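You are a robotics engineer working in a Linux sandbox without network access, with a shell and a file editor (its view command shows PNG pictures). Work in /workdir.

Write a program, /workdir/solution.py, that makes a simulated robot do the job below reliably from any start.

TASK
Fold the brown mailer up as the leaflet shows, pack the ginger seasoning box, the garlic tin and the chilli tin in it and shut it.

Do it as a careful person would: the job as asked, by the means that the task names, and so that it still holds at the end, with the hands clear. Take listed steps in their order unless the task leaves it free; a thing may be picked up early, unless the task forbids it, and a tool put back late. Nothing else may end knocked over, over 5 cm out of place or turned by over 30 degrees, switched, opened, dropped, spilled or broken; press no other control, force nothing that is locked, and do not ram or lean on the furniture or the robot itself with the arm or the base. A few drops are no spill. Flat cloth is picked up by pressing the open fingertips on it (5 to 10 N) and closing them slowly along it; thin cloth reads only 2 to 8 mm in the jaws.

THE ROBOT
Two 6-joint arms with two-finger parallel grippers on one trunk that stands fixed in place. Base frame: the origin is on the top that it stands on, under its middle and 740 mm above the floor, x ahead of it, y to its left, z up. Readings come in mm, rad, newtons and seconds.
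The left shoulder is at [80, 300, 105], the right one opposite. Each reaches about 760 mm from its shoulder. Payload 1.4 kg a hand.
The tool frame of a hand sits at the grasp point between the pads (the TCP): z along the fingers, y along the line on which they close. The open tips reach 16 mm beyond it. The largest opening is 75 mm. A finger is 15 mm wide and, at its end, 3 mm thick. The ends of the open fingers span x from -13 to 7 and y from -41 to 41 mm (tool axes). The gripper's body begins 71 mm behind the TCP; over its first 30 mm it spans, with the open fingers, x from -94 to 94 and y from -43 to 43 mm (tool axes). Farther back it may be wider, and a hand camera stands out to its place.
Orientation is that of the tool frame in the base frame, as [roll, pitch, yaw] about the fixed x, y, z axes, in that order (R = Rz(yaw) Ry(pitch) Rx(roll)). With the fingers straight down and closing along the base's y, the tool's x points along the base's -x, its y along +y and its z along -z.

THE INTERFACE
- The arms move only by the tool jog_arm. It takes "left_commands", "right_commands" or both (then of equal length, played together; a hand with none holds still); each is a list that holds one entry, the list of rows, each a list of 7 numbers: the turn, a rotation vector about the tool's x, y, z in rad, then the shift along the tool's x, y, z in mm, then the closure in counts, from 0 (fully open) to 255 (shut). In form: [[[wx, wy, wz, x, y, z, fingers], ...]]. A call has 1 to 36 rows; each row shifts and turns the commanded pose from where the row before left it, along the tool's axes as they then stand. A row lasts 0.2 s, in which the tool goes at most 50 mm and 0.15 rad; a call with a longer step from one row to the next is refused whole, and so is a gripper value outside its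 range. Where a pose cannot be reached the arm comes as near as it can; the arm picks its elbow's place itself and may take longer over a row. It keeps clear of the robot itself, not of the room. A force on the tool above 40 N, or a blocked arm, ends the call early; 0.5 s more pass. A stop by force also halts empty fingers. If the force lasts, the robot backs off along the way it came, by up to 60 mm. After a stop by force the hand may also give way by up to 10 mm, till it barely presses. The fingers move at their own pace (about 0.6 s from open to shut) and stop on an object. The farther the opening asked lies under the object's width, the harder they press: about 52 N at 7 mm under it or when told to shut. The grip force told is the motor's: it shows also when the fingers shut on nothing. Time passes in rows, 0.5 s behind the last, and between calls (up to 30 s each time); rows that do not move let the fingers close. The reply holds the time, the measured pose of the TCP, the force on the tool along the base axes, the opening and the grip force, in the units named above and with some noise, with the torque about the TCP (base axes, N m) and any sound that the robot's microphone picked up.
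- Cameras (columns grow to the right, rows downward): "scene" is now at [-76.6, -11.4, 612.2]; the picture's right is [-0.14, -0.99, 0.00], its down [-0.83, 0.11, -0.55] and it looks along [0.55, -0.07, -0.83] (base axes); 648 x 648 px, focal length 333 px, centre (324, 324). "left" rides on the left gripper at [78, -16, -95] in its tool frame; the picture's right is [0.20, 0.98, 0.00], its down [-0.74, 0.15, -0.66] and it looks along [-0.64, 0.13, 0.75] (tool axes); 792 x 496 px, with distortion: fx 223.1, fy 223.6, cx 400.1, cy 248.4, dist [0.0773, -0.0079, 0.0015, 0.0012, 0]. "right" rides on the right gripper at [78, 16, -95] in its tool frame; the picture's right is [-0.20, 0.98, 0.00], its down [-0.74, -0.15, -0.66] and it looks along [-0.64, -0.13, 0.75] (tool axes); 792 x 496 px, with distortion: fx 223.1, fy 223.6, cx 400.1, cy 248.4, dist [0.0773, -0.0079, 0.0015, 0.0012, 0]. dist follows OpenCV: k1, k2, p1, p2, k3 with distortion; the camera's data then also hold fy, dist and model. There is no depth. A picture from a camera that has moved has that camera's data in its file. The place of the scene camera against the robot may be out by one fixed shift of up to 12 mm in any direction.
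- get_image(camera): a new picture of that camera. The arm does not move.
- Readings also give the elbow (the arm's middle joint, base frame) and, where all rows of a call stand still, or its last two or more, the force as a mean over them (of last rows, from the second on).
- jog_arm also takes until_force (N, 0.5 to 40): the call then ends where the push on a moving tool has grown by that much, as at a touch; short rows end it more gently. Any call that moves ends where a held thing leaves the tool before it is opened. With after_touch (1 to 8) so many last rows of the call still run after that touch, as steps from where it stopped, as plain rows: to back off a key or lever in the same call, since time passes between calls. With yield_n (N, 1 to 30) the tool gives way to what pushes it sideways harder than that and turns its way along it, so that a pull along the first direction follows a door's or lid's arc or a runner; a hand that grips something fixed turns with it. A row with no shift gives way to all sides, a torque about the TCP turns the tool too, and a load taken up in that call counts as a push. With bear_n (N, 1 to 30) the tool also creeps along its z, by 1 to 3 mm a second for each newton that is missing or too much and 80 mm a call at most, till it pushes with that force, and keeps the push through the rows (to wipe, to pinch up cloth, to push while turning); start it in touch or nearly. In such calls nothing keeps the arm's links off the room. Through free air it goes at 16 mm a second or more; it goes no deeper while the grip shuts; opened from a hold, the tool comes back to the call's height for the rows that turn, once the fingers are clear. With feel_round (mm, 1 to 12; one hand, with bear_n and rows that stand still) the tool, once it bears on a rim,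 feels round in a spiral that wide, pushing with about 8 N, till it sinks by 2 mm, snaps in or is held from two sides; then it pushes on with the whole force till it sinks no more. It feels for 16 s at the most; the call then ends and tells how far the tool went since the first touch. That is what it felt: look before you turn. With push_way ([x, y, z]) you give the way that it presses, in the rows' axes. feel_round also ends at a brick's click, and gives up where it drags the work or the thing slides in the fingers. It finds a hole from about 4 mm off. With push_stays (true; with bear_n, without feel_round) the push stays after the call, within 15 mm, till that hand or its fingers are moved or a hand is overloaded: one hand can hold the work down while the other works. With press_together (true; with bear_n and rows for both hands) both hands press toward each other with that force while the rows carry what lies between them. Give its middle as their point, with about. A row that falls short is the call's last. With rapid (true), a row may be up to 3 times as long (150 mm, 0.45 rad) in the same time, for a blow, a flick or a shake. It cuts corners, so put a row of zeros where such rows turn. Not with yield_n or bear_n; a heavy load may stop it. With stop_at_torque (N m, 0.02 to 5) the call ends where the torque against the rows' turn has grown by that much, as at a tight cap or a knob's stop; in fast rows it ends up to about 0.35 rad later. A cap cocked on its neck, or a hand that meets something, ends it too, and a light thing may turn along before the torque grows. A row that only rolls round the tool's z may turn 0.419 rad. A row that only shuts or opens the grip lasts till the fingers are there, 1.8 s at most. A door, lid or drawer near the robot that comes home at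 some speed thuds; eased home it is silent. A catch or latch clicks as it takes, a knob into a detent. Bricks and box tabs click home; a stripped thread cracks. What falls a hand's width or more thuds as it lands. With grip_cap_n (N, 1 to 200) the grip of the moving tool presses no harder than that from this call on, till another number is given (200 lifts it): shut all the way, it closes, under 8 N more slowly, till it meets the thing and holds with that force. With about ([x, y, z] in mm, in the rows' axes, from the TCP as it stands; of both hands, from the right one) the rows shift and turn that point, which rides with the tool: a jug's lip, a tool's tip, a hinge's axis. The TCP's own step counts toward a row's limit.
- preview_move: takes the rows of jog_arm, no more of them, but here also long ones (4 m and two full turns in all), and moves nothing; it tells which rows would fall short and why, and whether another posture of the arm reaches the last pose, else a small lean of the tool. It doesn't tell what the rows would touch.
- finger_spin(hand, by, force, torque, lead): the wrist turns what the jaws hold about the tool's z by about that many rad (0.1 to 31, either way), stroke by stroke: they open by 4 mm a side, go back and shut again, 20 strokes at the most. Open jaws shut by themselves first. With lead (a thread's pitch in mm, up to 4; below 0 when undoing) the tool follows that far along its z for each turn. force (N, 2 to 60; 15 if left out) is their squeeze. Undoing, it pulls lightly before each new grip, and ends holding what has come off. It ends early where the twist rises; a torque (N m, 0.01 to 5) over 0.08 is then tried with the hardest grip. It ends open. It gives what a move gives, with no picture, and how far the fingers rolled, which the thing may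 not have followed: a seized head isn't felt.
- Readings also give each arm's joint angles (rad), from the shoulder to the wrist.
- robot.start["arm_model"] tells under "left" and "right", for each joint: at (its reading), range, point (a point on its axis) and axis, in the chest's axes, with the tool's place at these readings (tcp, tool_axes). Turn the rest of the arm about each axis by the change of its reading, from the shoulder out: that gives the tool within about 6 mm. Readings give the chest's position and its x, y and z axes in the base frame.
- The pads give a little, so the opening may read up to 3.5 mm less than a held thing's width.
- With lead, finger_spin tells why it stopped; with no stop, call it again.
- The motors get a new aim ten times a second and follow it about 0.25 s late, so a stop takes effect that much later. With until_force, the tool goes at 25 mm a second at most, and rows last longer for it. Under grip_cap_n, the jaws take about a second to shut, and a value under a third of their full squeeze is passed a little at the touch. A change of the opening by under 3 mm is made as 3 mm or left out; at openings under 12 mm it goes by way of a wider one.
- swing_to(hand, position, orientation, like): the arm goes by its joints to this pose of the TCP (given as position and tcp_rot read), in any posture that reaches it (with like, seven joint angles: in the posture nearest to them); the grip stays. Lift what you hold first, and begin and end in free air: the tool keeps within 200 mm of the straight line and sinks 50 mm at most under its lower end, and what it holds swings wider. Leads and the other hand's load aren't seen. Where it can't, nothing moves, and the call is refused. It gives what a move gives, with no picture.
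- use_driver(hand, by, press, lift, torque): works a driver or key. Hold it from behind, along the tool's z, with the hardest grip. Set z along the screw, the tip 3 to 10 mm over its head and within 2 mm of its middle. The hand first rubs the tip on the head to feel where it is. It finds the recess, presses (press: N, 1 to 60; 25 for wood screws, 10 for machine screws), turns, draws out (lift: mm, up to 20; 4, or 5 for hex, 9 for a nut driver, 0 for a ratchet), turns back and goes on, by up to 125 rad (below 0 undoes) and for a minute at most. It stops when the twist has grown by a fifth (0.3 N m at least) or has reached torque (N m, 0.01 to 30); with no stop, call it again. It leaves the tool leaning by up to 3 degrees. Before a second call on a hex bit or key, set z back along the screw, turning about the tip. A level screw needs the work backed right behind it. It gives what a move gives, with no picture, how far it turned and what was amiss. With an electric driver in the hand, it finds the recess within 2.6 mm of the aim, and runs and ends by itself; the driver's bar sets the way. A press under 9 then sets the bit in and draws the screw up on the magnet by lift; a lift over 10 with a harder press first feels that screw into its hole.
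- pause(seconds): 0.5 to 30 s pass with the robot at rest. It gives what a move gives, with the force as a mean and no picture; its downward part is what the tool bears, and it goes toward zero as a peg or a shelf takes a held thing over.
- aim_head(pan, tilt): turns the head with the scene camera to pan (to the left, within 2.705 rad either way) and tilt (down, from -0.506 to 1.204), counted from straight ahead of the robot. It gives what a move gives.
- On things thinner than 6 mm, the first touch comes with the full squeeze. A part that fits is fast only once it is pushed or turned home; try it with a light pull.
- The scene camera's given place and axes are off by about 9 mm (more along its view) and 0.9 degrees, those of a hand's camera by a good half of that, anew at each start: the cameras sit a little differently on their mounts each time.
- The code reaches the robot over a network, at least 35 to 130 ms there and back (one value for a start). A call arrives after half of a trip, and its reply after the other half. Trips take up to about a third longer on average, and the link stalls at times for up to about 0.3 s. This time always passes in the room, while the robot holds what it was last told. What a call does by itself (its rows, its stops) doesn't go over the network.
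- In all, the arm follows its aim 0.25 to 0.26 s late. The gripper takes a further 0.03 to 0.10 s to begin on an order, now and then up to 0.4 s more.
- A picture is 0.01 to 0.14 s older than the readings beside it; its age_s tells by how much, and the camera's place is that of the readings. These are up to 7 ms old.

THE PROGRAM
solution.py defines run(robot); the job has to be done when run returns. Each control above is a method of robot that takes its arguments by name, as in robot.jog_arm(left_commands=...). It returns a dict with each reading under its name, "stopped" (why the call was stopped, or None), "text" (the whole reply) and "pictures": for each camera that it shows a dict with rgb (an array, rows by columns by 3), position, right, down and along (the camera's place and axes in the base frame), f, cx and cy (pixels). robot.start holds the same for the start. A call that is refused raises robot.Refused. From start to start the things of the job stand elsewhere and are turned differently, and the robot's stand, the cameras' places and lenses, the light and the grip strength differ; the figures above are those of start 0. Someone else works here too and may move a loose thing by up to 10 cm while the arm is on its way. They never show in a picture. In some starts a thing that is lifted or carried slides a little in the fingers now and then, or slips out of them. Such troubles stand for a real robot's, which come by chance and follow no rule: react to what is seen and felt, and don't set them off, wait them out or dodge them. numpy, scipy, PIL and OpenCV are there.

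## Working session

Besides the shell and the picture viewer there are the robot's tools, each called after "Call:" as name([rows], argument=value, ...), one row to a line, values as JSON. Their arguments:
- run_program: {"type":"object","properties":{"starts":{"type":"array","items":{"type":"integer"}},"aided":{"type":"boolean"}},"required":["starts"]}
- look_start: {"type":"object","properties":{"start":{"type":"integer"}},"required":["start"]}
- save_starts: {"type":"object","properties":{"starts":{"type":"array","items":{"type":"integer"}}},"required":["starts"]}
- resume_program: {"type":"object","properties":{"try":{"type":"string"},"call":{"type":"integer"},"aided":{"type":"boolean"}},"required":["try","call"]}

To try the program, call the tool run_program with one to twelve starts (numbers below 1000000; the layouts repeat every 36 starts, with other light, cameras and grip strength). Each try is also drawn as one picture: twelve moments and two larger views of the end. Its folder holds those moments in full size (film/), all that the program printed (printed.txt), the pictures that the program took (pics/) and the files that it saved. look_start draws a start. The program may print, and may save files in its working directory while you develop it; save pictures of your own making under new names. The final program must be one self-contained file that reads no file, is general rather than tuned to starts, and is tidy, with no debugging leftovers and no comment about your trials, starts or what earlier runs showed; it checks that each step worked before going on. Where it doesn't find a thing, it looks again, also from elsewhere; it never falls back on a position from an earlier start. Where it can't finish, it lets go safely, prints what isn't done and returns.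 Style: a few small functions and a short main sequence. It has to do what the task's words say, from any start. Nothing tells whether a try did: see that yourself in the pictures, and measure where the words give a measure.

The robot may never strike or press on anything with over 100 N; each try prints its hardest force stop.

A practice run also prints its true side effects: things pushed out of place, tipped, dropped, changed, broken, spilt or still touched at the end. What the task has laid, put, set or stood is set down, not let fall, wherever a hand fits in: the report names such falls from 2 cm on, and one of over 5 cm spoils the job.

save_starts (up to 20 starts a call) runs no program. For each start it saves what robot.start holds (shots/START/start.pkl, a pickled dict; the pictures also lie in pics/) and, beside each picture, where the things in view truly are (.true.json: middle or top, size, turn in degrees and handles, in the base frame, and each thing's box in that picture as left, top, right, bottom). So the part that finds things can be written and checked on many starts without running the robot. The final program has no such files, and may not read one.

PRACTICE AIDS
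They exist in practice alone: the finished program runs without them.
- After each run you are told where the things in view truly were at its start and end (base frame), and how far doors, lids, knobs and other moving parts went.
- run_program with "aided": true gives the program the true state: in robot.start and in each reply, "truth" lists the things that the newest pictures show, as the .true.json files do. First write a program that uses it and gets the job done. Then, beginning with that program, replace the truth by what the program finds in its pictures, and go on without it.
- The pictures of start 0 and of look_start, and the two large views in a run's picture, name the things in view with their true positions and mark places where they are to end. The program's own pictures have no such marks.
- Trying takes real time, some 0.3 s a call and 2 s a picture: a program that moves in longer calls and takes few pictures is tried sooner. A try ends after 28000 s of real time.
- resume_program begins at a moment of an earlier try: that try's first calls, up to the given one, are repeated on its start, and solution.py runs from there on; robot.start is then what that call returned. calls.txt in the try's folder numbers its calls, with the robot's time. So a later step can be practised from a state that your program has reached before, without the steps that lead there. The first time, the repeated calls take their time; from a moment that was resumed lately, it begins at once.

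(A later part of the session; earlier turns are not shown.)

```bash
cd /workdir && cat src/c_box.py src/e_rig.py
```

```text
# ---------------------------------------------------------------- the mailer
# Flat coordinates in mm: u toward the front wall, v along it, origin in the middle of the base.

CARD = 3.0
BOARD_TOP = 8.0
BOARD_CORNERS = np.array([(along, across, 0) for along in (-140, 140) for across in (-65, 65)], float)
# Size, colour, the place along the box where it goes, and the lean and camera side of the hand there.
Goods = namedtuple('Goods', 'width length hues saturation place lean side')
GOODS = {'ginger': Goods(48, 85, (75, 170), 0.2, 0, 22, 0),
         'garlic': Goods(50, 50, (41, 68), 0.45, 50, 22, -90),
         'chilli': Goods(50, 50, (-15, 18), 0.45, -50, 15, -90)}


def mirrored(half):
    return half + [(u, -v) for u, v in half[::-1]]


def make_panels():
    """Each panel as (parent, point on its crease, way from the crease to its free edge, outline)."""
    panels = {
        'base': (None, (0, 0), (1, 0), mirrored([(56.5, 98.3), (-56.5, 98.3)])),
        'front': ('base', (56.5, 0), (1, 0),
                  mirrored([(110, 3), (113, 8), (120, 10), (120, 96.3), (56.5, 96.3)])),
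        'back': ('base', (-56.5, 0), (-1, 0), mirrored([(-56.5, 96.3), (-119.5, 96.3)])),
        'lid': ('back', (-119.5, 0), (-1, 0), mirrored([(-119.5, 87.4), (-230, 87.4)])),
        'tuck': ('lid', (-230, 0), (-1, 0), mirrored([(-230, 82.7), (-264, 82.7), (-280, 78), (-287, 63)])),
    }
    ear = [(59.6, 95), (118, 95), (116.3, 123), (102, 148.2), (62.5, 148.2), (59.6, 146)]
    wing = [(-122.7, 87.4), (-128.5, 106), (-136, 116), (-152.4, 130.8), (-170, 141.7), (-204.6, 141.7),
            (-224, 87.4)]
    edge = [(51, 230.4), (41.7, 230.4), (39.7, 233.1), (19.9, 233.1), (17.9, 230.4)]
    for s, name in ((1, '+'), (-1, '-')):
        parts = {
            'front ear': ('front', 95, ear),
            'back ear': ('back', 95, [(-u, v) for u, v in ear]),
            'outer': ('base', 98.3, [(58.1, 98.3), (58.1, 161.3), (-58.1, 161.3), (-58.1, 98.3)]),
            'top': ('outer' + name, 161.3, [(54.2, 161.3), (54.2, 168.2), (-54.2, 168.2), (-54.2, 161.3)]),
            'inner': ('top' + name, 168.2,
                      [(54.2, 168.2)] + edge + [(-u, v) for u, v in edge[::-1]] + [(-54.2, 168.2)]),
            'wing': ('lid', 87.4, wing)}
        for part, (parent, crease, outline) in parts.items():
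            panels[part + name] = (parent, (0, s * crease), (0, s), [(u, s * v) for u, v in outline])
    return {name: (parent, vec(*point, CARD / 2), vec(*way, 0), np.array(outline, float))
            for name, (parent, point, way, outline) in panels.items()}


PANELS = make_panels()
NAMES = list(PANELS)
SLOTS = [np.array([(u - 11.8, v - 2.6), (u + 11.8, v - 2.6), (u + 11.8, v + 2.6), (u - 11.8, v + 2.6)])
         for u in (-29.9, 29.9) for v in (-92.4, 92.4)]


def panel_map():
    """The index of the panel at each mm of the flat blank, from (-300, -250) on; -1 where there is none."""
    labels = np.full((450, 500), -1, np.int32)
    for label, outline in [*enumerate(p[3] for p in PANELS.values()), *((-1, slot) for slot in SLOTS)]:
        cv2.fillPoly(labels, [np.int32((outline[:, ::-1] + (250, 300)) * 16)], label, shift=4)
    return labels


def edge_points():
    """Points along all edges: place, tangent, outward normal, panel, and whether the edge is a crease."""
    rows = []
    for index, outline, hole in [*((i, p[3], 1) for i, p in enumerate(PANELS.values())),
                                 *((0, slot, -1) for slot in SLOTS)]:
        _, point, way, _ = PANELS[NAMES[index]]
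        ahead = np.roll(outline, -1, 0)
        sense = hole * np.sign(np.sum(outline[:, 0] * ahead[:, 1] - outline[:, 1] * ahead[:, 0]))
        for a, b in zip(outline, ahead):
            length = np.linalg.norm(b - a)
            t = (b - a) / max(length, 1e-6)
            n = sense * vec(t[1], -t[0])
            count = int(length / (5 if hole > 0 else 3))
            for s in (np.arange(count) + 0.5) / max(count, 1):
                p = a + (b - a) * s
                crease = index > 0 and abs((p - point[:2]) @ way[:2]) < 0.1
                child = hole > 0 and any(parent == NAMES[index] and abs((p - q[:2]) @ w[:2]) < 2
                                         for parent, q, w, _ in PANELS.values())
                if not child:
                    rows.append([*p, CARD / 2, *t, 0, *n, 0, index, crease])
    rows = np.array(rows)
    return rows[:, :3], rows[:, 3:6], rows[:, 6:9], rows[:, 9].astype(int), rows[:, 10] > 0


LABELS = panel_map()
EDGE_PLACE, EDGE_TANGENT, EDGE_NORMAL, EDGE_PANEL, EDGE_CREASE = edge_points()


class Box:
    """The mailer's state: x, y, heading of its front and the angle of each crease (mm, degrees)."""

    def __init__(self, x, y, front):
        self.state = np.r_[x, y, front, np.zeros(len(NAMES) - 1)]

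    def __getitem__(self, name):
        return self.state[2 + NAMES.index(name)]

    def __setitem__(self, name, angle):
        self.state[2 + NAMES.index(name)] = angle

    @property
    def middle(self):
        return vec(*self.state[:2], 0)

    def bent(self, angles):
        """A copy with some creases at other angles."""
        other = Box(0, 0, 0)
        other.state = self.state.copy()
        for name, angle in angles.items():
            other[name] = angle
        return other

    def at(self, u, v, z, panel='base'):
        """Where a point of the flat blank now is; z is 0 on a panel's outer face."""
        R, t = (part[NAMES.index(panel)] for part in panel_poses(self.state))
        return t + R @ vec(u, v, z)

    def way(self, u, v, z, panel='base'):
        return unit(self.at(u, v, z, panel) - self.at(0, 0, 0, panel))

    def cloud(self):
        """Points all over the card."""
        cells = np.argwhere(LABELS[::16, ::16] >= 0) * 16
        flat = np.vstack([EDGE_PLACE[::2], np.column_stack([cells - (300, 250), np.zeros(len(cells))])])
        Rs, ts = (part[np.r_[EDGE_PANEL[::2], LABELS[tuple(cells.T)]]] for part in panel_poses(self.state))
        return np.einsum('nij,nj->ni', Rs, flat) + ts


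class Board(namedtuple('Board', 'middle length')):
    """The board that the goods stand on: the middle of its top, and the heading of its length."""

    def cloud(self):
        """Points all over it, and over the strip that the goods take up."""
        flat = [(along, across, 18 * (abs(along) < 120 and abs(across) < 45))
                for along in np.linspace(-140, 140, 29) for across in np.linspace(-65, 65, 13)]
        return self.middle + flat @ turn(Z, self.length).T

    @property
    def right_end(self):
        return self.cloud()[:, 1].min()

    def height_at(self, point):
        """The height of what a thing stands on at a point."""
        return BOARD_TOP * (abs((point - self.middle) @ turn(Z, self.length))[:2] < BOARD_CORNERS[-1, :2]).all()


def panel_poses(state):
    """Rotation and shift of each panel from flat coordinates into the base frame."""
    Rs, ts = [turn(Z, state[2])], [vec(*state[:2], 0)]
    for (parent, point, way, _), angle in zip(list(PANELS.values())[1:], state[3:]):
        i, R = NAMES.index(parent), turn(vec(way[1], -way[0], 0), angle)
        Rs.append(Rs[i] @ R)
        ts.append(ts[i] + Rs[i] @ (point - R @ point))
    return np.array(Rs), np.array(ts)


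def card_along(poses, origin, points, skip):
    """For rays from origin through points, the share of the way at which they first meet card."""
    Rs, ts = poses
    o = np.einsum('pji,pj->pi', Rs, origin - ts)
    d = np.einsum('pji,nj->npi', Rs, points - origin)
    s = (CARD / 2 - o[:, 2]) / np.where(abs(d[..., 2]) < 1e-9, 1e-9, d[..., 2])
    cell = np.clip(o[:, :2] + d[..., :2] * s[..., None] + (300.5, 250.5), 0, (449, 499)).astype(int)
    index = np.arange(len(Rs))
    hit = (LABELS[cell[..., 0], cell[..., 1]] == index) & (s > 0) & (index != skip[:, None])
    return np.where(hit, s, np.inf).min(1)


# ---------------------------------------------------------------- moving

TIP = 16.0
OPEN, SHUT = 75.0, 0.0
DETOURS = np.array([(0, 0, 0), (0, 0, 50), (0, 50, 0), (0, 50, 50), (60, 0, 20), (-40, 40, 0), (0, 0, 100), (0, 100, 0),
                    (0, 90, 90), (50, 50, 50), (-40, 90, 40), (100, 0, 60), (30, -60, 50)], float)


def lean(toward, degrees, camera):
    """Tool axes: fingers down with the camera on the given side, then leant to point toward a way."""
    return turn(unit(np.cross(toward, Z)), degrees) @ frame(-Z, camera)


def tip_at(point, R, opening, finger=0):
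    """The goal that puts one fingertip (+1, -1: on that side of the tool's y; 0: their middle) at a point."""
    return point - R @ vec(0, finger * opening / 2, TIP), R, opening


class Rig:
    """The robot, moved in true poses."""

    def __init__(self, robot):
        self.robot = robot
        self.arms = {hand: Arm(hand, robot.start) for hand in HANDS}
        self.box = self.board = None
        self.wall = -np.inf
        self.sightings = []
        self.scene_error = np.zeros(3), np.eye(3)
        self.clicks = 0

    def take(self, reply):
        for arm in self.arms.values():
            arm.read(reply)
        self.clicks += reply['text'].count('click')
        return reply

    def recover(self, reply):
        """After a stop the robot aims near where it is; a swing on the spot makes that aim known."""
        for hand, arm in self.arms.items():
            arm.told, arm.slack = arm.reading, True
            try:
                self.robot.swing_to(hand=hand, position=reply[hand + '_position'],
                                    orientation=reply[hand + '_tcp_rot'], like=reply[hand + '_joint angles'])
            except self.robot.Refused:
                pass

    def play(self, plans, hold=0, **options):
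        """Runs each hand's list of (joint angles, opening). Gives why it ended early, or None."""
        done, count = 0, max(map(len, plans.values())) + hold
        while done < count:
            batch = range(done, min(done + 36, count))
            slack = {hand: [(arm.aim, arm.opening)] for hand, arm in self.arms.items() if arm.slack}
            rows = {hand + '_commands': [[self.arms[hand].row(*plan[min(i, len(plan) - 1)]) for i in batch]]
                    for hand, plan in {**slack, **plans}.items()}
            reply = self.take(self.robot.jog_arm(**rows, **options))
            stopped, done = reply['stopped'], batch.stop
            for arm in self.arms.values():
                arm.slack = False
            if stopped:
                self.recover(reply)
            if stopped and 'left the tool' in stopped:
                row = re.search(r'row (\d+)', stopped)
                done = min(batch.start + int(row[1]) if row else done, count - 1)
            elif stopped or 'out of reach' in reply['text']:
                for hand in plans:
                    self.arms[hand].forget_aim()
                return stopped or 'out of reach'
        return None

    def move(self, paths, pace=30, **options):
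        """Takes each hand through its goals (place, axes, opening) in straight lines, pace mm to a row."""
        plans = {hand: [] for hand in paths}
        last = {hand: self.arms[hand].goal for hand in paths}
        for goals in zip(*paths.values()):
            steps = {hand: (p - last[hand][0], log(last[hand][1].T @ R), opening - last[hand][2])
                     for hand, (p, R, opening) in zip(paths, goals)}
            count = 1 + int(max(max(np.linalg.norm(shift), 330 * np.linalg.norm(spin), abs(change) / 2)
                                for shift, spin, change in steps.values()) / pace)
            for hand, (shift, spin, change) in steps.items():
                p, R, opening = last[hand]
                for s in np.arange(1, count + 1) / count:
                    q, room = self.arms[hand].joints(p + shift * s, R @ rot(spin * s))
                    if room < 0:
                        raise Failed(f'the {hand} arm cannot reach {np.round(p + shift * s)}')
                    plans[hand].append((q, opening + change * s))
            last = dict(zip(paths, goals))
        return self.play(plans, **options)

    def leave(self, hand, goals, pace=30, **options):
        """Takes a hand away from the work, and goes on more slowly after a stop."""
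        for slower in (1, 2, 3):
            if not self.move({hand: goals}, pace / slower, **options):
                return
        raise Failed(f'the {hand} hand is caught')

    def gaps(self, hand, plan, things):
        """How far the arm stays from some things, and from the wall beside the table, at each step of a plan."""
        balls = np.array([self.arms[hand].balls(*step)[7:] for step in plan])
        points = cKDTree(np.vstack([[-1000 * Z]] + [thing.cloud() for thing in things if thing]))
        return (np.minimum(points.query(balls[..., :3])[0], balls[..., 1] - self.wall) - balls[..., 3]).min(1)

    def route(self, hand, goal, floor, detour):
        """A plan by the joints that is shifted by a detour on its way, and how much nearer it comes to things."""
        arm, (p, R, opening) = self.arms[hand], goal
        p0, R0, _ = last = arm.goal
        corners, room = zip(*(arm.joints(*pose) for pose in ((p0 + detour, R0), (p + detour, R), (p, R))))
        if room[-1] < 0:
            raise Failed(f'the {hand} arm cannot reach {np.round(p)}')
        corners = [arm.aim, *corners]
        fine = [arm.pose(a + (b - a) * s) for a, b in zip(corners, corners[1:])
                for s in np.linspace(0, 1, 2 + int(60 * abs(b - a).max()))]
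        for place, _ in fine:
            place[2] = max(place[2], min(floor, p[2], p0[2]))
        plan = []
        for (place, axes), (ahead, then) in zip(fine, fine[1:]):
            if np.linalg.norm(ahead - last[0]) > 36 or np.linalg.norm(log(then.T @ last[1])) > 0.115:
                plan.append((arm.joints(place, axes)[0], opening))
                last = place, axes
        plan.append((corners[-1], opening))
        gaps = np.minimum(20, self.gaps(hand, [(arm.aim, arm.opening), *plan], (self.box, self.board)))
        return plan, min(gaps) - min(gaps[0], gaps[-1]) - 100 * (detour.any() and min(room) < 0.02)

    def swing(self, goals, floor=60):
        """Takes each hand to its goal round what is in the way, with the tool no lower than floor."""
        plans = {}
        for hand, goal in goals.items():
            routes = []
            for detour in DETOURS * (1, SIDE[hand], 1):
                plan, gap = self.route(hand, goal, floor, detour)
                if gap > max((best for _, best in routes), default=-np.inf):
                    free = self.allows(hand, [q for q, _ in plan[::-1 - len(plan) // 30][::-1]])
                    routes.append((plan, gap - 200 * (not free)))
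                if routes[-1][1] > -2:
                    break
            plans[hand] = max(routes, key=lambda route: route[1])[0]
            self.arms[hand].trim /= 2
        if self.play(plans, hold=1):
            raise Failed('an arm has met something on its way')

    def reach(self, hand, goals, tolerance, pace=30):
        """Moves a hand through free air, and pushes its joints the last bit to their aim."""
        arm = self.arms[hand]
        self.move({hand: goals}, pace, hold=2)
        for _ in range(3):
            (p, R), (aim, axes, _) = arm.pose(), arm.goal
            if np.linalg.norm(p - aim + TIP * (R - axes)[:, 2]) < tolerance:
                break
            arm.trim = np.clip(arm.trim + 0.8 * (arm.aim - arm.q), -0.03, 0.03)
            self.play({hand: [(arm.aim, arm.opening)]}, hold=1)

    def allows(self, hand, joints):
        """Whether the robot lets the arm take these joint angles one after another."""
        arm = self.arms[hand]
        lead_in = np.linspace(arm.aim, joints[0], 2 + int(abs(joints[0] - arm.aim).max() / 1.3))[1:-1]
        poses = [arm.told] + [fk(hand, q)[:2] for q in (*lead_in, *joints)]
        rows = [[*map(float, log(R0.T @ R)), *map(float, R0.T @ (p - p0)), 128]
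                for (p0, R0), (p, R) in zip(poses, poses[1:])]
        short = re.search(r'short: row [\d, ]*?(\d+) \(', self.robot.preview_move(**{hand + '_commands': [rows]})['text'])
        return not short or int(short[1]) <= len(lead_in)

    def can(self, hand, goals, margin=0.04, avoid=None, by=-3):
        """Whether the arm can take these poses, off its joints' ends and clear of the robot, the wall and the board."""
        joints, room = zip(*(self.arms[hand].joints(p, R) for p, R, _ in goals))
        plan = [(q, opening) for q, (_, _, opening) in zip(joints, goals)]
        return (min(room) > margin and min(self.gaps(hand, plan, avoid or [self.board])) > by
                and self.allows(hand, joints))

    def choose(self, hand, paths, **demands):
        """The first of some paths that the arm can follow."""
        for goals in paths:
            if self.can(hand, goals, **demands):
                return goals
        raise Failed(f'the {hand} arm finds no way to reach the place')

    def view(self, camera):
        picture = self.robot.get_image(camera=camera)['pictures'][camera]
        if camera in HANDS:
            return View(picture, *self.arms[camera].camera(), self.arms.values())
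        shift, twist = self.scene_error
        axes = np.array([picture[k] for k in ('right', 'down', 'along')])
        return View(picture, picture['position'] + shift, twist @ axes, self.arms.values())

    def aim_head(self, point):
        self.take(self.robot.aim_head(pan=float(np.arctan2(point[1], point[0] + 100)), tilt=float(
            np.clip(np.arctan2(610, np.hypot(point[0] + 80, point[1])), 0, 1.2))))

    def park(self, *hands):
        self.swing({hand: (vec(300, 300 * SIDE[hand], 300), lean(X, 45, -X), OPEN) for hand in hands}, 150)


# ---------------------------------------------------------------- calibrating

def survey_poses(rig, hand, box, count):
    """Poses with widely differing wrist angles from which the hand camera sees the blank."""
    arm, random, found, chosen = rig.arms[hand], np.random.default_rng(0), [], []
    middle = box.middle + Y * SIDE[arm.hand] * np.clip(-SIDE[arm.hand] * box.middle[1] - 100, 0, 150)
    for _ in range(4000):
        p = middle + random.uniform((-90, -160, 80), (120, 160, 190))
        R = lean(heading(random.uniform(0, 360)), random.uniform(0, 48), heading(random.uniform(0, 360)))
        q, room = arm.joints(p, R)
        place, axes = arm.camera(q)
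        wrist = p + R @ WRIST
        if (room > 0.2 and q[1] > -0.2 and axes[2, 2] < -0.5 and wrist[1] * SIDE[arm.hand] > -60
                and min(np.hypot(*point[:2]) for point in (p, place, wrist)) > 160
                and np.hypot(*(wrist - base_of(arm.hand))[:2]) > 170
                and np.linalg.norm(place - axes[2] * place[2] / axes[2, 2] - middle) < 110):
            found.append((q, (p, R, OPEN)))
    while found and len(chosen) < count:
        found.sort(key=lambda a: min((np.linalg.norm(a[0] - b[0]) for b in chosen), default=0))
        q, goal = found.pop()
        if rig.can(hand, [goal], avoid=(box, rig.board), by=20):
            chosen.append((q, goal))
    return [goal for _, goal in sorted(chosen, key=lambda a: a[0][5])]


def adjust(rig, box):
    """Fits both arms' errors and the blank's place to where the hand cameras found themselves."""
    places = 1 + max(sighting[0] for sighting in rig.sightings)

    def residuals(x):
        for arm, error in zip(rig.arms.values(), x[:30].reshape(2, 15)):
            arm.set_error(error)
        parts = [x[:30] / np.tile(ARM_ERROR, 2)]
        for index, hand, q, state, place, axes in rig.sightings:
            shift = x[30 + 3 * index:][:3]
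            middle, R = vec(*state[:2], 0), turn(Z, shift[2])
            p, A = rig.arms[hand].camera(q)
            parts += [(middle + R @ (place - middle) + vec(*shift[:2], 0) - p) / 0.9,
                      np.degrees(log(A.T @ axes @ R.T)) / 0.3]
        return np.concatenate(parts + [x[30:] / 50])

    x = solve(residuals, np.zeros(30 + 3 * places), (100, 10, 4, 2, 2), slice(30, None))
    box.state[:3] = rig.sightings[-1][3][:3] + x[-3:]
    return np.median(abs(residuals(x)[30:]))


def survey(rig, box, hand, count, index):
    """Looks at the blank from several poses of a hand. Gives where the camera found itself each time."""
    sightings = []
    for goal in survey_poses(rig, hand, box, count):
        rig.swing({hand: goal}, 100)
        view = rig.view(hand)
        _, share, matched = fit([view], box.state, np.zeros(19), (20, 5), (30, 25, 15, 15, 8, 4, 2.5))
        if share > 0.6 and matched > 80:
            sightings.append((index, hand, rig.arms[hand].q, box.state.copy(), view.place, view.axes))
    rig.park(hand)
    return sightings


def calibrate(rig, box, hands, count=7):
    """Learns the errors of the arms and the cameras on the blank. Tells whether it lay still and was seen well."""
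    index = 1 + max((sighting[0] for sighting in rig.sightings), default=-1)
    before = fit_blank(rig.view('scene'), box.state)[0]
    found = [survey(rig, box, hand, count, index) for hand in hands]
    if min(map(len, found)) < count // 2 or any(abs(fit_blank(rig.view('scene'), box.state)[0] - before)[:3] > (4, 4, 1.5)):
        return False
    rig.sightings += sum(found, [])
    if adjust(rig, box) > 2:
        raise Failed('the pictures of the blank do not agree')
    rig.scene_error = np.zeros(3), np.eye(3)
    view = rig.view('scene')
    place, axes = view.place, view.axes
    share = fit([view], box.state, np.zeros(19), (9, 0.9), (20, 10, 6, 4, 3))[1]
    rig.scene_error = view.place - place, view.axes @ axes.T
    return share > 0.6


def look(rig, box, doubts, *hands):
    """Measures the mailer anew. The doubts give, for creases that were worked, the least, likely and most angle."""
    box.state = box.bent({name: likely for name, (_, likely, _) in doubts.items()}).state
    ranges, found = {name: (low, high) for name, (low, _, high) in doubts.items()}, []
    for shift in (25, 120):
        found.append(measure([rig.view(camera) for camera in ('scene', *hands)], box, ranges, shift))
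        if found[-1][1] > 0.75:
            break
    state, share = max(found, key=lambda f: f[1])
    if share < 0.5:
        raise Failed('the mailer does not look as it should')
    box.state = state
```

```bash
cd /workdir && cat src/f_skills.py
```

```text
# ---------------------------------------------------------------- handling
# At the folding place the front wall faces the robot, so v grows toward the right hand.

WALL = 63.5
SET = 28  # rows for which a fold is held, so that the card keeps it
SIGN = {'left': '-', 'right': '+'}


def backed(goal, by, way=None):
    """The same goal, drawn back along the fingers (or shifted along a way)."""
    p, R, opening = goal
    return p + by * (-R[:, 2] if way is None else way), R, opening


def tips(arm):
    """Where the middle between the fingertips is."""
    p, R = arm.pose()
    return p + TIP * R[:, 2]


def corner(R):
    """How far the middle of a leaning fingertip lies above its lower corner."""
    return 7 * abs(R[2, 0]) * Z


def outward(box, hand, degrees=0):
    """The level way from the box to a hand's side, or turned from there toward the front."""
    a = np.radians(degrees)
    return box.way(np.sin(a), -SIDE[hand] * np.cos(a), 0)


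def stand_by(rig, box, hand):
    """Takes a hand to the side, where it is clear of the box and its camera sees it."""
    place = vec(max(box.middle[0] - 40, 240), SIDE[hand] * np.clip(270 + SIDE[hand] * box.middle[1], 250, 360), 170)
    out = outward(box, hand, 45)
    goals = ([(place + X * ahead, lean(-out, tilt, out), SHUT)] for tilt in (10, 25) for ahead in (0, 40))
    rig.swing({hand: rig.choose(hand, goals)[0]}, 120)


def press_down(rig, hand, stances, force):
    """Presses with the fingertips in the first of some stances (tool axes, point) that the arm can take."""
    def path(R, point):
        goal = tip_at(point + corner(R), R, SHUT)
        return [backed(backed(goal, 60), 60, Z), backed(goal, 50, Z), backed(goal, 5, Z), goal,
                rig.arms[hand].pressing(goal, -force * Z, point)]

    goals = rig.choose(hand, (path(*stance) for stance in stances))
    rig.swing({hand: goals[0]})
    rig.reach(hand, goals[1:3], 2)
    rig.move({hand: goals[3:]}, 5)
    if min(np.linalg.norm(rig.arms[hand].pose()[0] - p) for p, _, _ in goals[3:]) > 18:
        raise Failed(f'the {hand} hand does not get to hold the mailer down')
    return goals[3]


def hold(rig, box, hand):
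    """Presses the base down, the hand leaning off to its own side and to the front."""
    def stance(v, tilt, swivel):
        out = outward(box, hand, swivel)
        return lean(-out, tilt, out), box.at(25, -SIDE[hand] * v, CARD)

    return press_down(rig, hand, (stance(v, *angles) for angles in ((45, 45), (40, 35), (35, 45)) for v in (25, 0, -20)), 18)


def withdraw(rig, hand):
    """Lets go of whatever a hand touches, and draws it back along its fingers and up."""
    arm = rig.arms[hand]
    arm.forget_aim()
    p, R, _ = arm.goal
    loose = p, R, min(arm.gap + 20, OPEN)
    for way in (Z - 2 * R[:, 2], -R[:, 2], Z):
        goals = [loose, backed(loose, 70, unit(way))]
        if rig.can(hand, goals[1:], 0, by=-np.inf):
            rig.move({hand: goals}, 12, grip_cap_n=200)
            return


def let_go(rig, hand, goal):
    rig.leave(hand, [backed(goal, 3, Z)], 8)
    rig.leave(hand, [backed(goal, 50, Z), backed(backed(goal, 70), 70, Z)])


def lever(rig, box, hand, panel, spots, leans, hold=0):
    """One fingertip presses into the crease, the other shuts on the flap's edge, and the hand leans in.

    Each spot is a place along the crease, and how far the fingers point away from the robot there."""
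    arm, (_, point, flat, _) = rig.arms[hand], PANELS[panel]
    way, wide = box.way(*flat), min(WALL * np.cos(np.radians(box[panel])) + 10, OPEN)

    def on_pivot(stance, angle, opening, up=0):
        pivot, R, _ = stance
        return tip_at(pivot + corner(R) + up * Z, turn(np.cross(way, Z), angle) @ R, opening, -np.sign(R[:, 1] @ way))

    def pressing(stance, angle, gap, opening):
        return *arm.pressing(on_pivot(stance, angle, gap), -18 * Z, stance[0])[:2], opening

    stances = [(box.at(*(point - 2 * flat)[:2] + along * abs(flat[1::-1]), CARD), lean(X, slant, side * np.cross(way, Z)), far)
               for far in leans for along, slant in spots for side in (1, -1)]
    stance = next((s for s in stances if rig.can(hand, [
        on_pivot(s, -2, wide, 70), pressing(s, -2, wide, wide), pressing(s, s[2], 60, 60), on_pivot(s, s[2], 40, 3),
        on_pivot(s, s[2], OPEN, 3), on_pivot(s, 0, OPEN, 70)], 0.06, by=-10)), None)
    if stance is None:
        raise Failed(f'the {hand} arm finds no way to the {panel} flap')
    rig.swing({hand: on_pivot(stance, -2, wide, 70)})
    rig.reach(hand, [on_pivot(stance, -2, wide, 4)], 1.5)
    rig.move({hand: [on_pivot(stance, -2, wide), pressing(stance, -2, wide, wide)]}, 5)
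    rig.play({hand: [(arm.aim, SHUT)]}, hold=4, grip_cap_n=22)
    gap = arm.gap
    far = stance[2] if gap > 15 else 20 * (panel == 'front')  # shut jaws have drawn the flap upright already
    rig.move({hand: [pressing(stance, a, gap, SHUT) for a in np.linspace(0, far, 6)[1:]]}, 20, hold=hold)
    arm.opening = wide = min(gap + 12, OPEN)
    rig.leave(hand, [on_pivot(stance, far, wide, 3)], 14, grip_cap_n=200)
    rig.leave(hand, [on_pivot(stance, far / 2, OPEN, 12), on_pivot(stance, 0, OPEN, 70)])


def crease_inner(rig, box, hand):
    """Gives an inner side wall enough of a bend for a finger to get under it."""
    lever(rig, box, hand, 'inner' + SIGN[hand], ((0, 0), (15, 0), (20, 12), (22, 20)), (45, 35, 25), SET)


def carry(rig, box, hand, place):
    """Pinches the front wall, slides the blank to a place and turns it there as far as the wrist goes."""
    arm, wide = rig.arms[hand], WALL * np.cos(np.radians(box['front'])) + 20
    shift, spin = place[:2] - box.state[:2], (place[2] - box.state[2] + 45) % 360 - 45
    stages = [Box(*box.state[:3] + (*shift * min(i / 5, 1), spin * max(i - 5, 0) / 18)) for i in range(24)]

    def path(v, side, count):
        def at(stage, up, opening, u=55):
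            R = frame(-Z, stage.way(0, side, 0))
            return tip_at(stage.at(u, v, 10.5 + up), R, opening, -np.sign(R[:, 1] @ stage.way(1, 0, 0)))

        end = stages[count - 1]
        return ([at(box, 62, wide, 50), at(box, 0, wide, 50), at(box, 0, SHUT)]
                + [at(stage, 5, SHUT) for stage in stages[:count]]
                + [at(end, 1, SHUT), at(end, 1, 30, 52), at(end, 20, 55, 50), at(end, 62, 60, 50)]), end

    options = (path(v, side, count) for count in range(24, 3, -2) for v in (-30, 30) for side in (1, -1))
    goals, end = next((option for option in options if rig.can(hand, option[0], 0.06)), (None, None))
    if goals is None:
        raise Failed(f'the {hand} arm finds no way to turn the blank')
    rig.swing({hand: goals[0]})
    rig.reach(hand, goals[1:2], 3)
    rig.move({hand: goals[2:3]}, 15, hold=3)
    rig.move({hand: goals[3:-3]}, 25)
    rig.leave(hand, goals[-3:], 20)
    box.state[:3] = end.state[:3]


def fold_back(rig, box):
    """The left hand forks the overhanging lid and lifts it; then it grips it and bears the back wall down."""
    arm, inward = rig.arms['left'], box.way(0, 1, 0)

    def fork(back, lid, opening, clear=0, v=-86, push=0, press=0):
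        state = box.bent({'back': back, 'lid': lid})
        up, along = state.way(0, 0, 1, 'lid'), state.way(1, 0, 0, 'lid')
        point = state.at(-146, v, -clear, 'lid')
        R = frame(inward + along * np.interp(back, (0, 100), (0, 0.5))
                  + up * np.interp(back, (0, 105, 160), (-0.36, 0, 0.45)), along)
        return arm.pressing(tip_at(point, R, opening, -np.sign(R[:, 1] @ up)), push * up - press * Z, point)

    holder = hold(rig, box, 'right')
    start = box['back']
    rig.swing({'left': backed(fork(start, 0, 70, 14, -152), 60, Z)})
    rig.reach('left', [fork(start, 0, 70, 14, -152)], 3, 20)
    rig.move({'left': [fork(start, 0, 70, 14)]}, 20)
    rig.move({'left': [fork(a, 5, np.interp(a, (0, 100), (70, 20)), push=a / 45)
                       for a in np.linspace(start, 105, 9)]}, 22)
    rig.move({'left': [fork(112, -12, SHUT, push=3)]}, 5, hold=4, grip_cap_n=25)
    rig.move({'left': [fork(124, -22, SHUT, push=4)]}, 10)
    rig.move({'left': [fork(124, -22, SHUT, push=2.5, press=4)]}, 10)
    let_go(rig, 'right', holder)
    stand_by(rig, box, 'right')
    rig.move({'left': [fork(134, -20, SHUT, push=1, press=6), fork(142, -20, SHUT, push=1, press=12)]}, 8)
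    for press in range(15, 38, 3):
        rig.move({'left': [fork(148, -20, SHUT, push=1, press=press)]}, 3, hold=1)
        if tips(arm)[2] < 40 or np.linalg.norm(arm.force) > 32:
            break
    rig.play({'left': [(arm.aim, SHUT)]}, hold=SET)
    rig.leave('left', [fork(back, lid, SHUT) for back, lid in ((140, -20), (125, -12), (105, -5), (94, 0))], 15)
    rig.leave('left', [fork(92, 0, 50, 25), fork(92, 0, 50, 25, -190)], grip_cap_n=200)


def on_front(rig, hand, box, angle, opening, press=0):
    """The goal that has the top of the front wall between the fingers, with the hand leaning off to its side."""
    state, out = box.bent({'front': angle}), outward(box, hand)
    R = frame(state.way(-1, 0, 0, 'front') - out * np.tan(np.radians(34)), out)
    point = state.at(95, -SIDE[hand] * rig.arms[hand].spot, CARD / 2, 'front')
    return rig.arms[hand].pressing(tip_at(point, R, opening), -press * Z, point)


def grip_front(rig, box, hand, angle, place):
    """Takes the mailer by its front wall, slides it to a place and presses it down with the wall at an angle."""
    arm, there = rig.arms[hand], Box(*place)
    for arm.spot in (52, 36, 20, 0, -20):
        goal = on_front(rig, hand, box, box['front'], 40)
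        over = backed(goal, 40, box.way(1, 0, 0, 'front'))
        if rig.can(hand, [backed(over, 55, Z), goal, *(on_front(rig, hand, there, a, SHUT) for a in (box['front'], 89))]):
            break
    rig.swing({hand: backed(over, 55, Z)}, 130)
    rig.reach(hand, [over, goal], 3)
    rig.move({hand: [on_front(rig, hand, box, box['front'], SHUT)]}, hold=3)
    slide_front(rig, box, hand, angle, place)


def slide_front(rig, box, hand, angle, place):
    box.state[:3] = place
    rig.move({hand: [on_front(rig, hand, box, box['front'], SHUT)]}, 10, hold=1)
    rig.move({hand: [on_front(rig, hand, box, a, SHUT, 10) for a in np.linspace(box['front'], angle, 3)]}, 8)
    box['front'] = angle
    look(rig, box, {})


def release_front(rig, box, hand, likely):
    goal = on_front(rig, hand, box, box['front'], 40)
    rig.leave(hand, [(*goal[:2], SHUT), goal, backed(goal, 40, box.way(0.3, 0, 1)), backed(goal, 90, Z)], 20)
    stand_by(rig, box, hand)
    look(rig, box, {'front': (likely - 20, likely, likely + 15)})


def fold_front_ear(rig, box, hand):
    """One finger leads the ear round its crease; then the jaws press it toward the wall."""
    s, out = -SIDE[hand], outward(box, hand)
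    inward, down = box.way(0, 0, 1, 'front'), box.way(-1, 0, 0, 'front')

    def path(tilt, slant):
        def at(n, e, opening):
            R = frame(down - out * np.tan(np.radians(tilt)) + inward * np.tan(np.radians(slant)), out)
            return tip_at(box.at(86, s * (95 + e), n, 'front'), R, opening, np.sign(R[:, 1] @ inward))

        return [backed(at(-26, 36, SHUT), 70, Z), at(-26, 36, SHUT), at(0, 36, SHUT), at(24, 27, 26), at(36, 2, 44),
                at(34, -24, 38), at(26, -30, 27), at(44, -26, 46), at(56, 0, 58), backed(at(56, 10, 60), 80, Z)]

    goals = rig.choose(hand, [path(tilt, slant) for slant in (0, -10, -18) for tilt in (20, 10, 30)])
    rig.swing({hand: goals[0]}, 130)
    rig.move({hand: goals[1:7]}, 12, hold=SET)
    rig.leave(hand, goals[7:], 18)


def fold_back_ear(rig, box, hand):
    """A fingertip sweeps a back ear in and well past square."""
    arm, s, ear = rig.arms[hand], -SIDE[hand], 'back ear' + SIGN[hand]

    def path(first):
        def on_ear(angle, off=0, push=0):
            state = box.bent({ear: angle})
            out = outward(box, hand, np.interp(angle, (40, 140), (first, 40)))
            R = lean(-out, 56, np.cross(out, Z) * s)
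            point = state.at(-71, s * 137, -6 - off, ear)
            return arm.pressing(tip_at(point, R, SHUT), push * state.way(0, 0, 1, ear), point)

        start = min(box[ear], 90)
        return ([backed(on_ear(start, 18), 70), on_ear(start, 18)]
                + [on_ear(a, push=a / 90) for a in np.linspace(start, 150, 8)]
                + [on_ear(a) for a in (125, 95, 65)] + [backed(on_ear(60, 8), 70)])

    goals = rig.choose(hand, map(path, (0, 10, 20, 30)))
    rig.swing({hand: goals[0]})
    rig.move({hand: goals[1:10]}, 16, hold=SET)
    rig.leave(hand, goals[10:], 20)


def raise_back(rig, box, hand):
    """A fingertip behind the root of a wing nudges the back wall upright."""
    def path(swivel):
        out = outward(box, hand, swivel)
        R = lean(-out, 45, np.cross(out, Z) * -SIDE[hand])

        def behind(angle, v, off):
            state = box.bent({'back': angle, 'lid': 0})
            return tip_at(state.at(-160, -SIDE[hand] * v, -6 - off, 'lid'), R, SHUT)

        start = behind(box['back'], 175, 25)
        return [backed(start, 30), behind(box['back'], 98, 25), behind(80, 98, 0), behind(97, 98, 0),
                behind(70, 98, 15), behind(70, 180, 15)]

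    goals = rig.choose(hand, map(path, (0, 10, 20)))
    rig.swing({hand: goals[0]}, 130)
    rig.move({hand: goals[:4]}, 15, hold=2)
    rig.leave(hand, goals[4:], 20)


def roll_side(rig, box, hand):
    """A finger gets under a side flap and raises it, the jaws roll it over, and the palm presses its tabs home."""
    s, arm = -SIDE[hand], rig.arms[hand]
    out, back = outward(box, hand), box.way(-1, 0, 0)

    def at(v, h, tilt, opening=SHUT, push=(0, 0)):
        R = turn(np.cross(-out, Z), tilt) @ lean(back, np.interp(v, (80, 135, 195), (20, 16, 0)), -back)
        point = box.at(4, s * v, h)
        goal = tip_at(point + corner(R), R, opening, -np.sign(R[:, 1] @ out))
        return arm.pressing(goal, -push[0] * out - push[1] * Z, point)

    def astride(angle, radius, outer_v, outer_h, push):
        v, h = 98 - radius * np.sin(np.radians(angle)), 65 + radius * np.cos(np.radians(angle))
        return at(v, h, np.degrees(np.arctan2(h - outer_h, outer_v - v)), np.hypot(outer_v - v, h - outer_h), push)

    def jaws(u, h, slant, opening, v=95, press=0):
        R = lean(back, slant, -back)
        return arm.pressing(tip_at(box.at(u, s * v, h) + corner(R), R, opening), -press * Z, box.at(20, s * 95, 66))

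    wedge = rig.choose(hand, ([at(239, 70, tilt), at(239, 7, tilt), at(212, 7, tilt)] for tilt in (55, 50, 45)))
    rig.swing({hand: wedge[0]})
    rig.reach(hand, wedge[1:2], 2)
    rig.move({hand: wedge[2:]}, 12)
    rig.move({hand: [at(98 + r * np.cos(np.radians(a)), r * np.sin(np.radians(a)), 50, push=(a / 50, 0))
                     for a, r in ((12, 100), (25, 98), (38, 97), (50, 96))]
              + [at(135, 88, 50, 44, (1, 0)), at(100, 94, 50, 50, (1, 0))]}, 15)
    rig.move({hand: [astride(25, 29, 112, 56, (2, 0)), astride(50, 30, 107, 52, (3, 2)),
                     astride(75, 32, 105, 50, (2, 3)), astride(100, 34, 104, 48, (1, 4)),
                     astride(125, 36, 104, 42, (0, 4)), astride(140, 40, 104, 36, (0, 3))]}, 8, hold=SET)
    heard = rig.clicks
    rig.move({hand: [jaws(4, 28, 20, 42, 83), jaws(4, 20, 20, 30, 89), jaws(4, 20, 20, 13)]}, 5, hold=2)
    rig.move({hand: [jaws(4, 22, 20, 22), jaws(-20, 22, 35, 22), jaws(-43, 24, 48, 22)]}, 8)
    for _ in range(3):
        rig.move({hand: [jaws(-43, 22, 48, SHUT)]}, hold=3)
        rig.move({hand: [jaws(-43, 22, 48, SHUT)]}, hold=2, grip_cap_n=9)
        rig.move({hand: [jaws(-43, 14, 48, SHUT), jaws(-43, 13, 48, SHUT, press=12)]}, 4, hold=3)
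        rig.move({hand: [jaws(-43, 13, 48, 16, press=12)]}, hold=2, grip_cap_n=200)
        rig.move({hand: [jaws(-43, 24, 48, 16)]}, 8)
        if rig.clicks > heard:
            break
    rig.leave(hand, [jaws(-43, 24, 48, 30), jaws(-20, 100, 40, 30)], 15)
    return rig.clicks > heard


# ---------------------------------------------------------------- shutting

def fold_tuck(rig, box, hand):
    """The jaws take the tuck flap by its corner and turn it about its crease."""
    arm, s, out = rig.arms[hand], -SIDE[hand], outward(box, hand)

    def path(slant, back):
        def at(tuck, opening, lid=box['lid']):
            state = box.bent({'lid': lid, 'tuck': tuck})
            down = state.way(1, 0, 0, 'tuck')
            R = frame(-out + down * np.tan(np.radians(slant)), down)
            return tip_at(state.at(-256, s * 58, CARD / 2, 'tuck'), R, opening)

        start, lid = box['tuck'], box['lid']
        return ([backed(at(start, 50), 50), at(start, 50), at(start, SHUT)]
                + [at(a, SHUT, np.interp(a, (0, 125), (lid, back))) for a in np.linspace(start, 125, 8)[1:]]
                + [at(a, SHUT, np.interp(a, (70, 125), (lid, back))) for a in (100, 75)]
                + [at(72, 40), backed(at(72, 40), 50)])

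    goals = rig.choose(hand, [path(slant, back) for slant in (30, 20, 10, 0) for back in (box['lid'], -22)])
    rig.swing({hand: goals[0]}, 150)
    rig.move({hand: goals[:3]}, 20, hold=3)
    rig.move({hand: goals[3:10]}, 22, hold=SET)
    rig.leave(hand, goals[10:], 22)


def fold_wing(rig, box, hand):
    """One finger leads a wing round its crease; then the jaws press it toward the lid."""
    s, out = -SIDE[hand], outward(box, hand)
    inward, down = box.way(0, 0, 1, 'lid'), box.way(1, 0, 0, 'lid')

    def path(tilt):
        R = frame(-out + down * np.tan(np.radians(tilt)), down)

        def at(n, e, opening):
            return tip_at(box.at(-171, s * (87.4 + e), n, 'lid'), R, opening, np.sign(R[:, 1] @ inward))

        give = 10 * (box['wing' + SIGN[hand]] < 45)  # the lid leans forward before a flat wing turns
        return [at(-28, 90, SHUT), at(-28, 40, SHUT), at(0, 40, SHUT), at(19 + give, 37, 30), at(33 + give, 25, 50),
                at(40 + give, 5, 60), at(37 + give / 2, -18, 54), at(28, -34, 34), at(16, -38, 16),
                at(44, -30, 48), at(64, 0, 68), at(64, 70, 68)]

    goals = rig.choose(hand, map(path, (25, 32, 40, 18)))
    rig.swing({hand: goals[0]}, 130)
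    rig.move({hand: goals[1:9]}, 12, hold=SET)
    rig.leave(hand, goals[9:], 18)


def hold_rim(rig, box, hand):
    """Presses the box down by the top of a side wall, where the lid passes by."""
    def path(tilt, slant):
        out, back = outward(box, hand), box.way(-1, 0, 0)
        return turn(np.cross(-out, Z), tilt) @ lean(back, slant, -back), box.at(0, -SIDE[hand] * 96, 66)

    return press_down(rig, hand, (path(tilt, slant) for tilt in (42, 32) for slant in (0, 15)), 12)


def lid_at(box, angle, tuck=None):
    """The box with its lid leaning forward by an angle from upright."""
    return box.bent({'lid': angle + 90 - box['back'], 'tuck': box['tuck'] if tuck is None else tuck})


def press_lid(rig, box, hand):
    """The fingertips push the lid forward and down, which takes the wings into the box."""
    arm, out, start = rig.arms[hand], outward(box, hand), box['back'] + box['lid'] - 90

    def path(swivel):
        R = lean(-out, swivel, out)

        def at(angle, clear=0, press=0):
            state = lid_at(box, angle)
            point = state.at(-212, 0, -clear, 'lid') - box.way(1, 0, 0) * 6 * np.cos(np.radians(angle))
            return arm.pressing(tip_at(point + corner(R), R, SHUT), press * state.way(0, 0, 1, 'lid'), point)

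        return ([backed(at(start, 20), 40, Z), at(start, 20)] + [at(a, press=1) for a in np.linspace(start, 77, 9)]
                + [at(60), at(42, 5), backed(at(42, 10), 50, Z)])

    goals = rig.choose(hand, map(path, (20, 30, 40)))
    rig.swing({hand: goals[0]}, 215)
    rig.move({hand: goals[1:11]}, 10, hold=SET)
    rig.leave(hand, goals[11:], 15)


def tuck_in(rig, box, hand):
    """Astride the lid's edge, one fingertip turns the tuck flap in while the other takes the lid down."""
    arm, out, forward = rig.arms[hand], outward(box, hand), box.way(1, 0, 0)
    start = box['back'] + box['lid'] - 90

    def path(swivel):
        def between(rear, front, push=0, press=0):
            R = frame(unit(np.cross(front - rear, box.way(0, -1, 0))) - out * np.tan(np.radians(swivel)), out)
            goal = tip_at((rear + front) / 2 + corner(R), R, np.linalg.norm(front - rear))
            return arm.pressing(goal, -push * forward - press * Z, rear)

        def astride(angle, tuck, rear, push=0, clear=0):
            state = lid_at(box, angle, tuck)
            return between(state.at(rear - 230, 0, -clear, 'lid'), state.at(-271, 0, -clear, 'tuck'), push, push / 2)

        def on_top(angle, rear, press=0, clear=0):
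            point = lid_at(box, angle).at(rear - 230, 0, -clear, 'lid')
            return between(point, point + 70 * forward, 0, press)

        first = astride(start, box['tuck'], 25, clear=6)
        return [backed(first, 45, Z), first, astride(45, 85, 28, 0.5), astride(45, 104, 32, 1.4),
                astride(47, 124, 36, 2.4), astride(58, 123, 40, 2.4), astride(68, 116, 44, 2), on_top(72, 44, 1),
                on_top(78, 30, 2), on_top(85, 20, 3), on_top(91, 18, 8), on_top(88, 18), on_top(88, 18, clear=70)]

    goals = rig.choose(hand, map(path, (20, 30, 40)))
    rig.swing({hand: goals[0]}, 180)
    rig.reach(hand, goals[1:2], 1.5)
    rig.move({hand: goals[2:11]}, 8, hold=2 * SET)
    rig.leave(hand, goals[11:], 12)


# ---------------------------------------------------------------- packing

LOOKOUTS = np.array([(240, 500, 0), (130, 590, 0), (270, 300, 0), (250, 80, 0), (300, 620, 0), (270, -150, 0)], float)


def homeward(point):
    """Headings for the left hand's camera side at a point, from the easiest on."""
    return np.degrees(np.arctan2(*(base_of('left') - point)[1::-1])) + vec(0, 40, -40, 80, -80, 110, -110)


def look_down(rig, point):
    """A picture that the left hand's camera takes from well above a point."""
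    spots = (point + X * ahead for ahead in (0, 50, 100))
    goals = ([backed(tip_at(spot, lean(-heading(side), tilt, heading(side)), OPEN), 180)]
             for spot in spots for tilt in (0, 15, 30) for side in homeward(spot))
    rig.swing({'left': rig.choose('left', goals, avoid=[rig.box], by=10)[0]}, 120)
    return rig.view('left')


def seek(rig, name, last=None):
    """Looks for one of the goods: where it was last seen, then all over the table."""
    for point in ([] if last is None else [last]) + [None, *LOOKOUTS]:
        found = find_goods(rig.view('scene') if point is None else look_down(rig, point), name)
        if found:
            return found
    raise Failed(f'the {name} is not to be seen')


def seek_board(rig, near):
    """Looks for the board near a point, then all over the table."""
    rig.park('left')
    for point in (None, near, near + (40, -50, 0), *LOOKOUTS):
        rig.board = find_board(rig.view('scene'), near) if point is None else find_board(look_down(rig, point), point)
        if rig.board:
            return
    raise Failed('the board is not to be seen')


def drag_board(rig, place):
    """The open fingertips press on the board, where they are clear of the goods, and draw it to a place."""
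    arm, (middle, length) = rig.arms['left'], rig.board
    view = rig.view('scene')
    goods = [found[0] for found in (find_goods(view, name) for name in GOODS) if found]

    def room(offset):
        ends = middle + offset + np.outer((-42, 42), heading(length + 90))
        return min((np.linalg.norm(ends - point, axis=1).min() for point in goods), default=0)

    def path(side):
        R = frame(-Z, heading(length + side))

        def at(point, up=0, press=0):
            return arm.pressing(tip_at(point + offset + up * Z, R, OPEN), -press * Z, point + offset)

        return [at(middle, 70), at(middle, 5)] + [at(point, press=17) for point in way] + [at(place, 70)]

    offset = max(np.outer((0, -20, 20), heading(length)), key=lambda offset: min(room(offset), 38))
    near, far = sorted((middle, place), key=lambda point: point[1])
    round_base = near + (np.clip(min(255, far[0]) - near[0], 0, None), min(15, far[1] - near[1]), 0)
    way = [middle, round_base, (round_base + place) / 2, place]
    goals = rig.choose('left', map(path, (0, 180, 30, -30, 150, -150, 90, -90)), avoid=[rig.box])
    rig.swing({'left': goals[0]})
    rig.reach('left', goals[1:2], 2, 15)
    rig.move({'left': goals[2:3]}, 5)
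    rig.move({'left': goals[3:-1]}, 12, hold=1)
    for _ in range(2):
        rig.move({'left': [backed(arm.goal, 1, (place + offset - tips(arm)) * (1, 1, 0))]}, 8, hold=1)
    eased = tip_at(tips(arm) * (1, 1, 0) + BOARD_TOP * Z, goals[0][1], OPEN)
    rig.leave('left', [eased, backed(eased, 70, Z)], 12)
    rig.board = Board(eased[0] - offset - TIP * Z, length)
    seek_board(rig, rig.board.middle)


def push_right(rig, box, by):
    """The left hand's open fingertips push the shut box to the right."""
    out = outward(box, 'left')
    touch = tip_at(box.at(0, -102, 30), lean(-out, 20, out), OPEN)
    end = backed(touch, by, -Y)
    rig.swing({'left': backed(touch, 25, out + 2 * Z)})
    rig.move({'left': [backed(touch, 12, out), touch, end, backed(end, 12, out), backed(end, 25, out + 2 * Z)]}, 15)
    box.state[1] -= by


def grasp_at(point, camera, tilt, opening):
    """The goal that has the fingertips low on the sides of a thing that stands on a point."""
    R = lean(-heading(camera), tilt, heading(camera))
    return tip_at(point + 5 * Z + corner(R) + 4 * heading(camera), R, opening)


def pick(rig, name, found):
    """The left hand looks at one of the goods from close by, and lifts it. Tells whether it holds it."""
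    arm, goods = rig.arms['left'], GOODS[name]

    def path(point, length):
        sides = homeward(point)
        if goods.length > goods.width:
            sides = sorted((length, length + 180), key=lambda side: -np.cos(np.radians(side - sides[0])))
        goals = (grasp_at(point, side, goods.lean, OPEN) for side in sides)
        return rig.choose('left', ([backed(goal, 70, Z), backed(goal, 22, Z), goal] for goal in goals), avoid=[rig.box], by=4)

    rig.swing({'left': path(*found)[0]})
    found = find_goods(rig.view('left'), name, rig.board.height_at(found[0]))
    if not found:
        return False
    goals = path(*found)
    rig.swing({'left': goals[0]})
    rig.reach('left', goals[1:2], 1.5)
    rig.reach('left', goals[2:], 2, 12)
    rig.play({'left': [(arm.aim, SHUT)]}, hold=5, grip_cap_n=25)
    if abs(arm.gap - goods.width) > 6:
        rig.play({'left': [(arm.aim, OPEN)]}, hold=3, grip_cap_n=200)
    rig.move({'left': [backed(arm.goal, 28, Z)]}, 12)
    return abs(arm.gap - goods.width) < 6


def put(rig, box, name):
    """The left hand sets what it holds down in its place in the box. Tells whether it held it to the end."""
    arm, goods = rig.arms['left'], GOODS[name]

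    def at(v, up):
        return backed(grasp_at(box.at(0, v, CARD), box.state[2] + goods.side, goods.lean, SHUT), up, Z)

    wide = goods.place + 7 * np.sign(goods.place)
    look(rig, box, {})
    rig.swing({'left': at(-175, 35)}, 50)
    rig.move({'left': [at(-175, 78), at(wide, 78)]}, 25)
    rig.reach('left', [at(wide, 55)], 2, 15)
    if arm.gap > goods.width - 6:
        rig.reach('left', [at(wide, 6), at(goods.place, 5)], 2, 10)
        rig.move({'left': [at(goods.place, 0)]}, 5, hold=1)
    held = abs(arm.gap - goods.width) < 6
    rig.move({'left': [(*arm.goal[:2], goods.width + 7)]}, hold=2, grip_cap_n=200)
    rig.move({'left': [at(goods.place, 85)[:2] + (arm.opening,)]}, 15)
    return held
```

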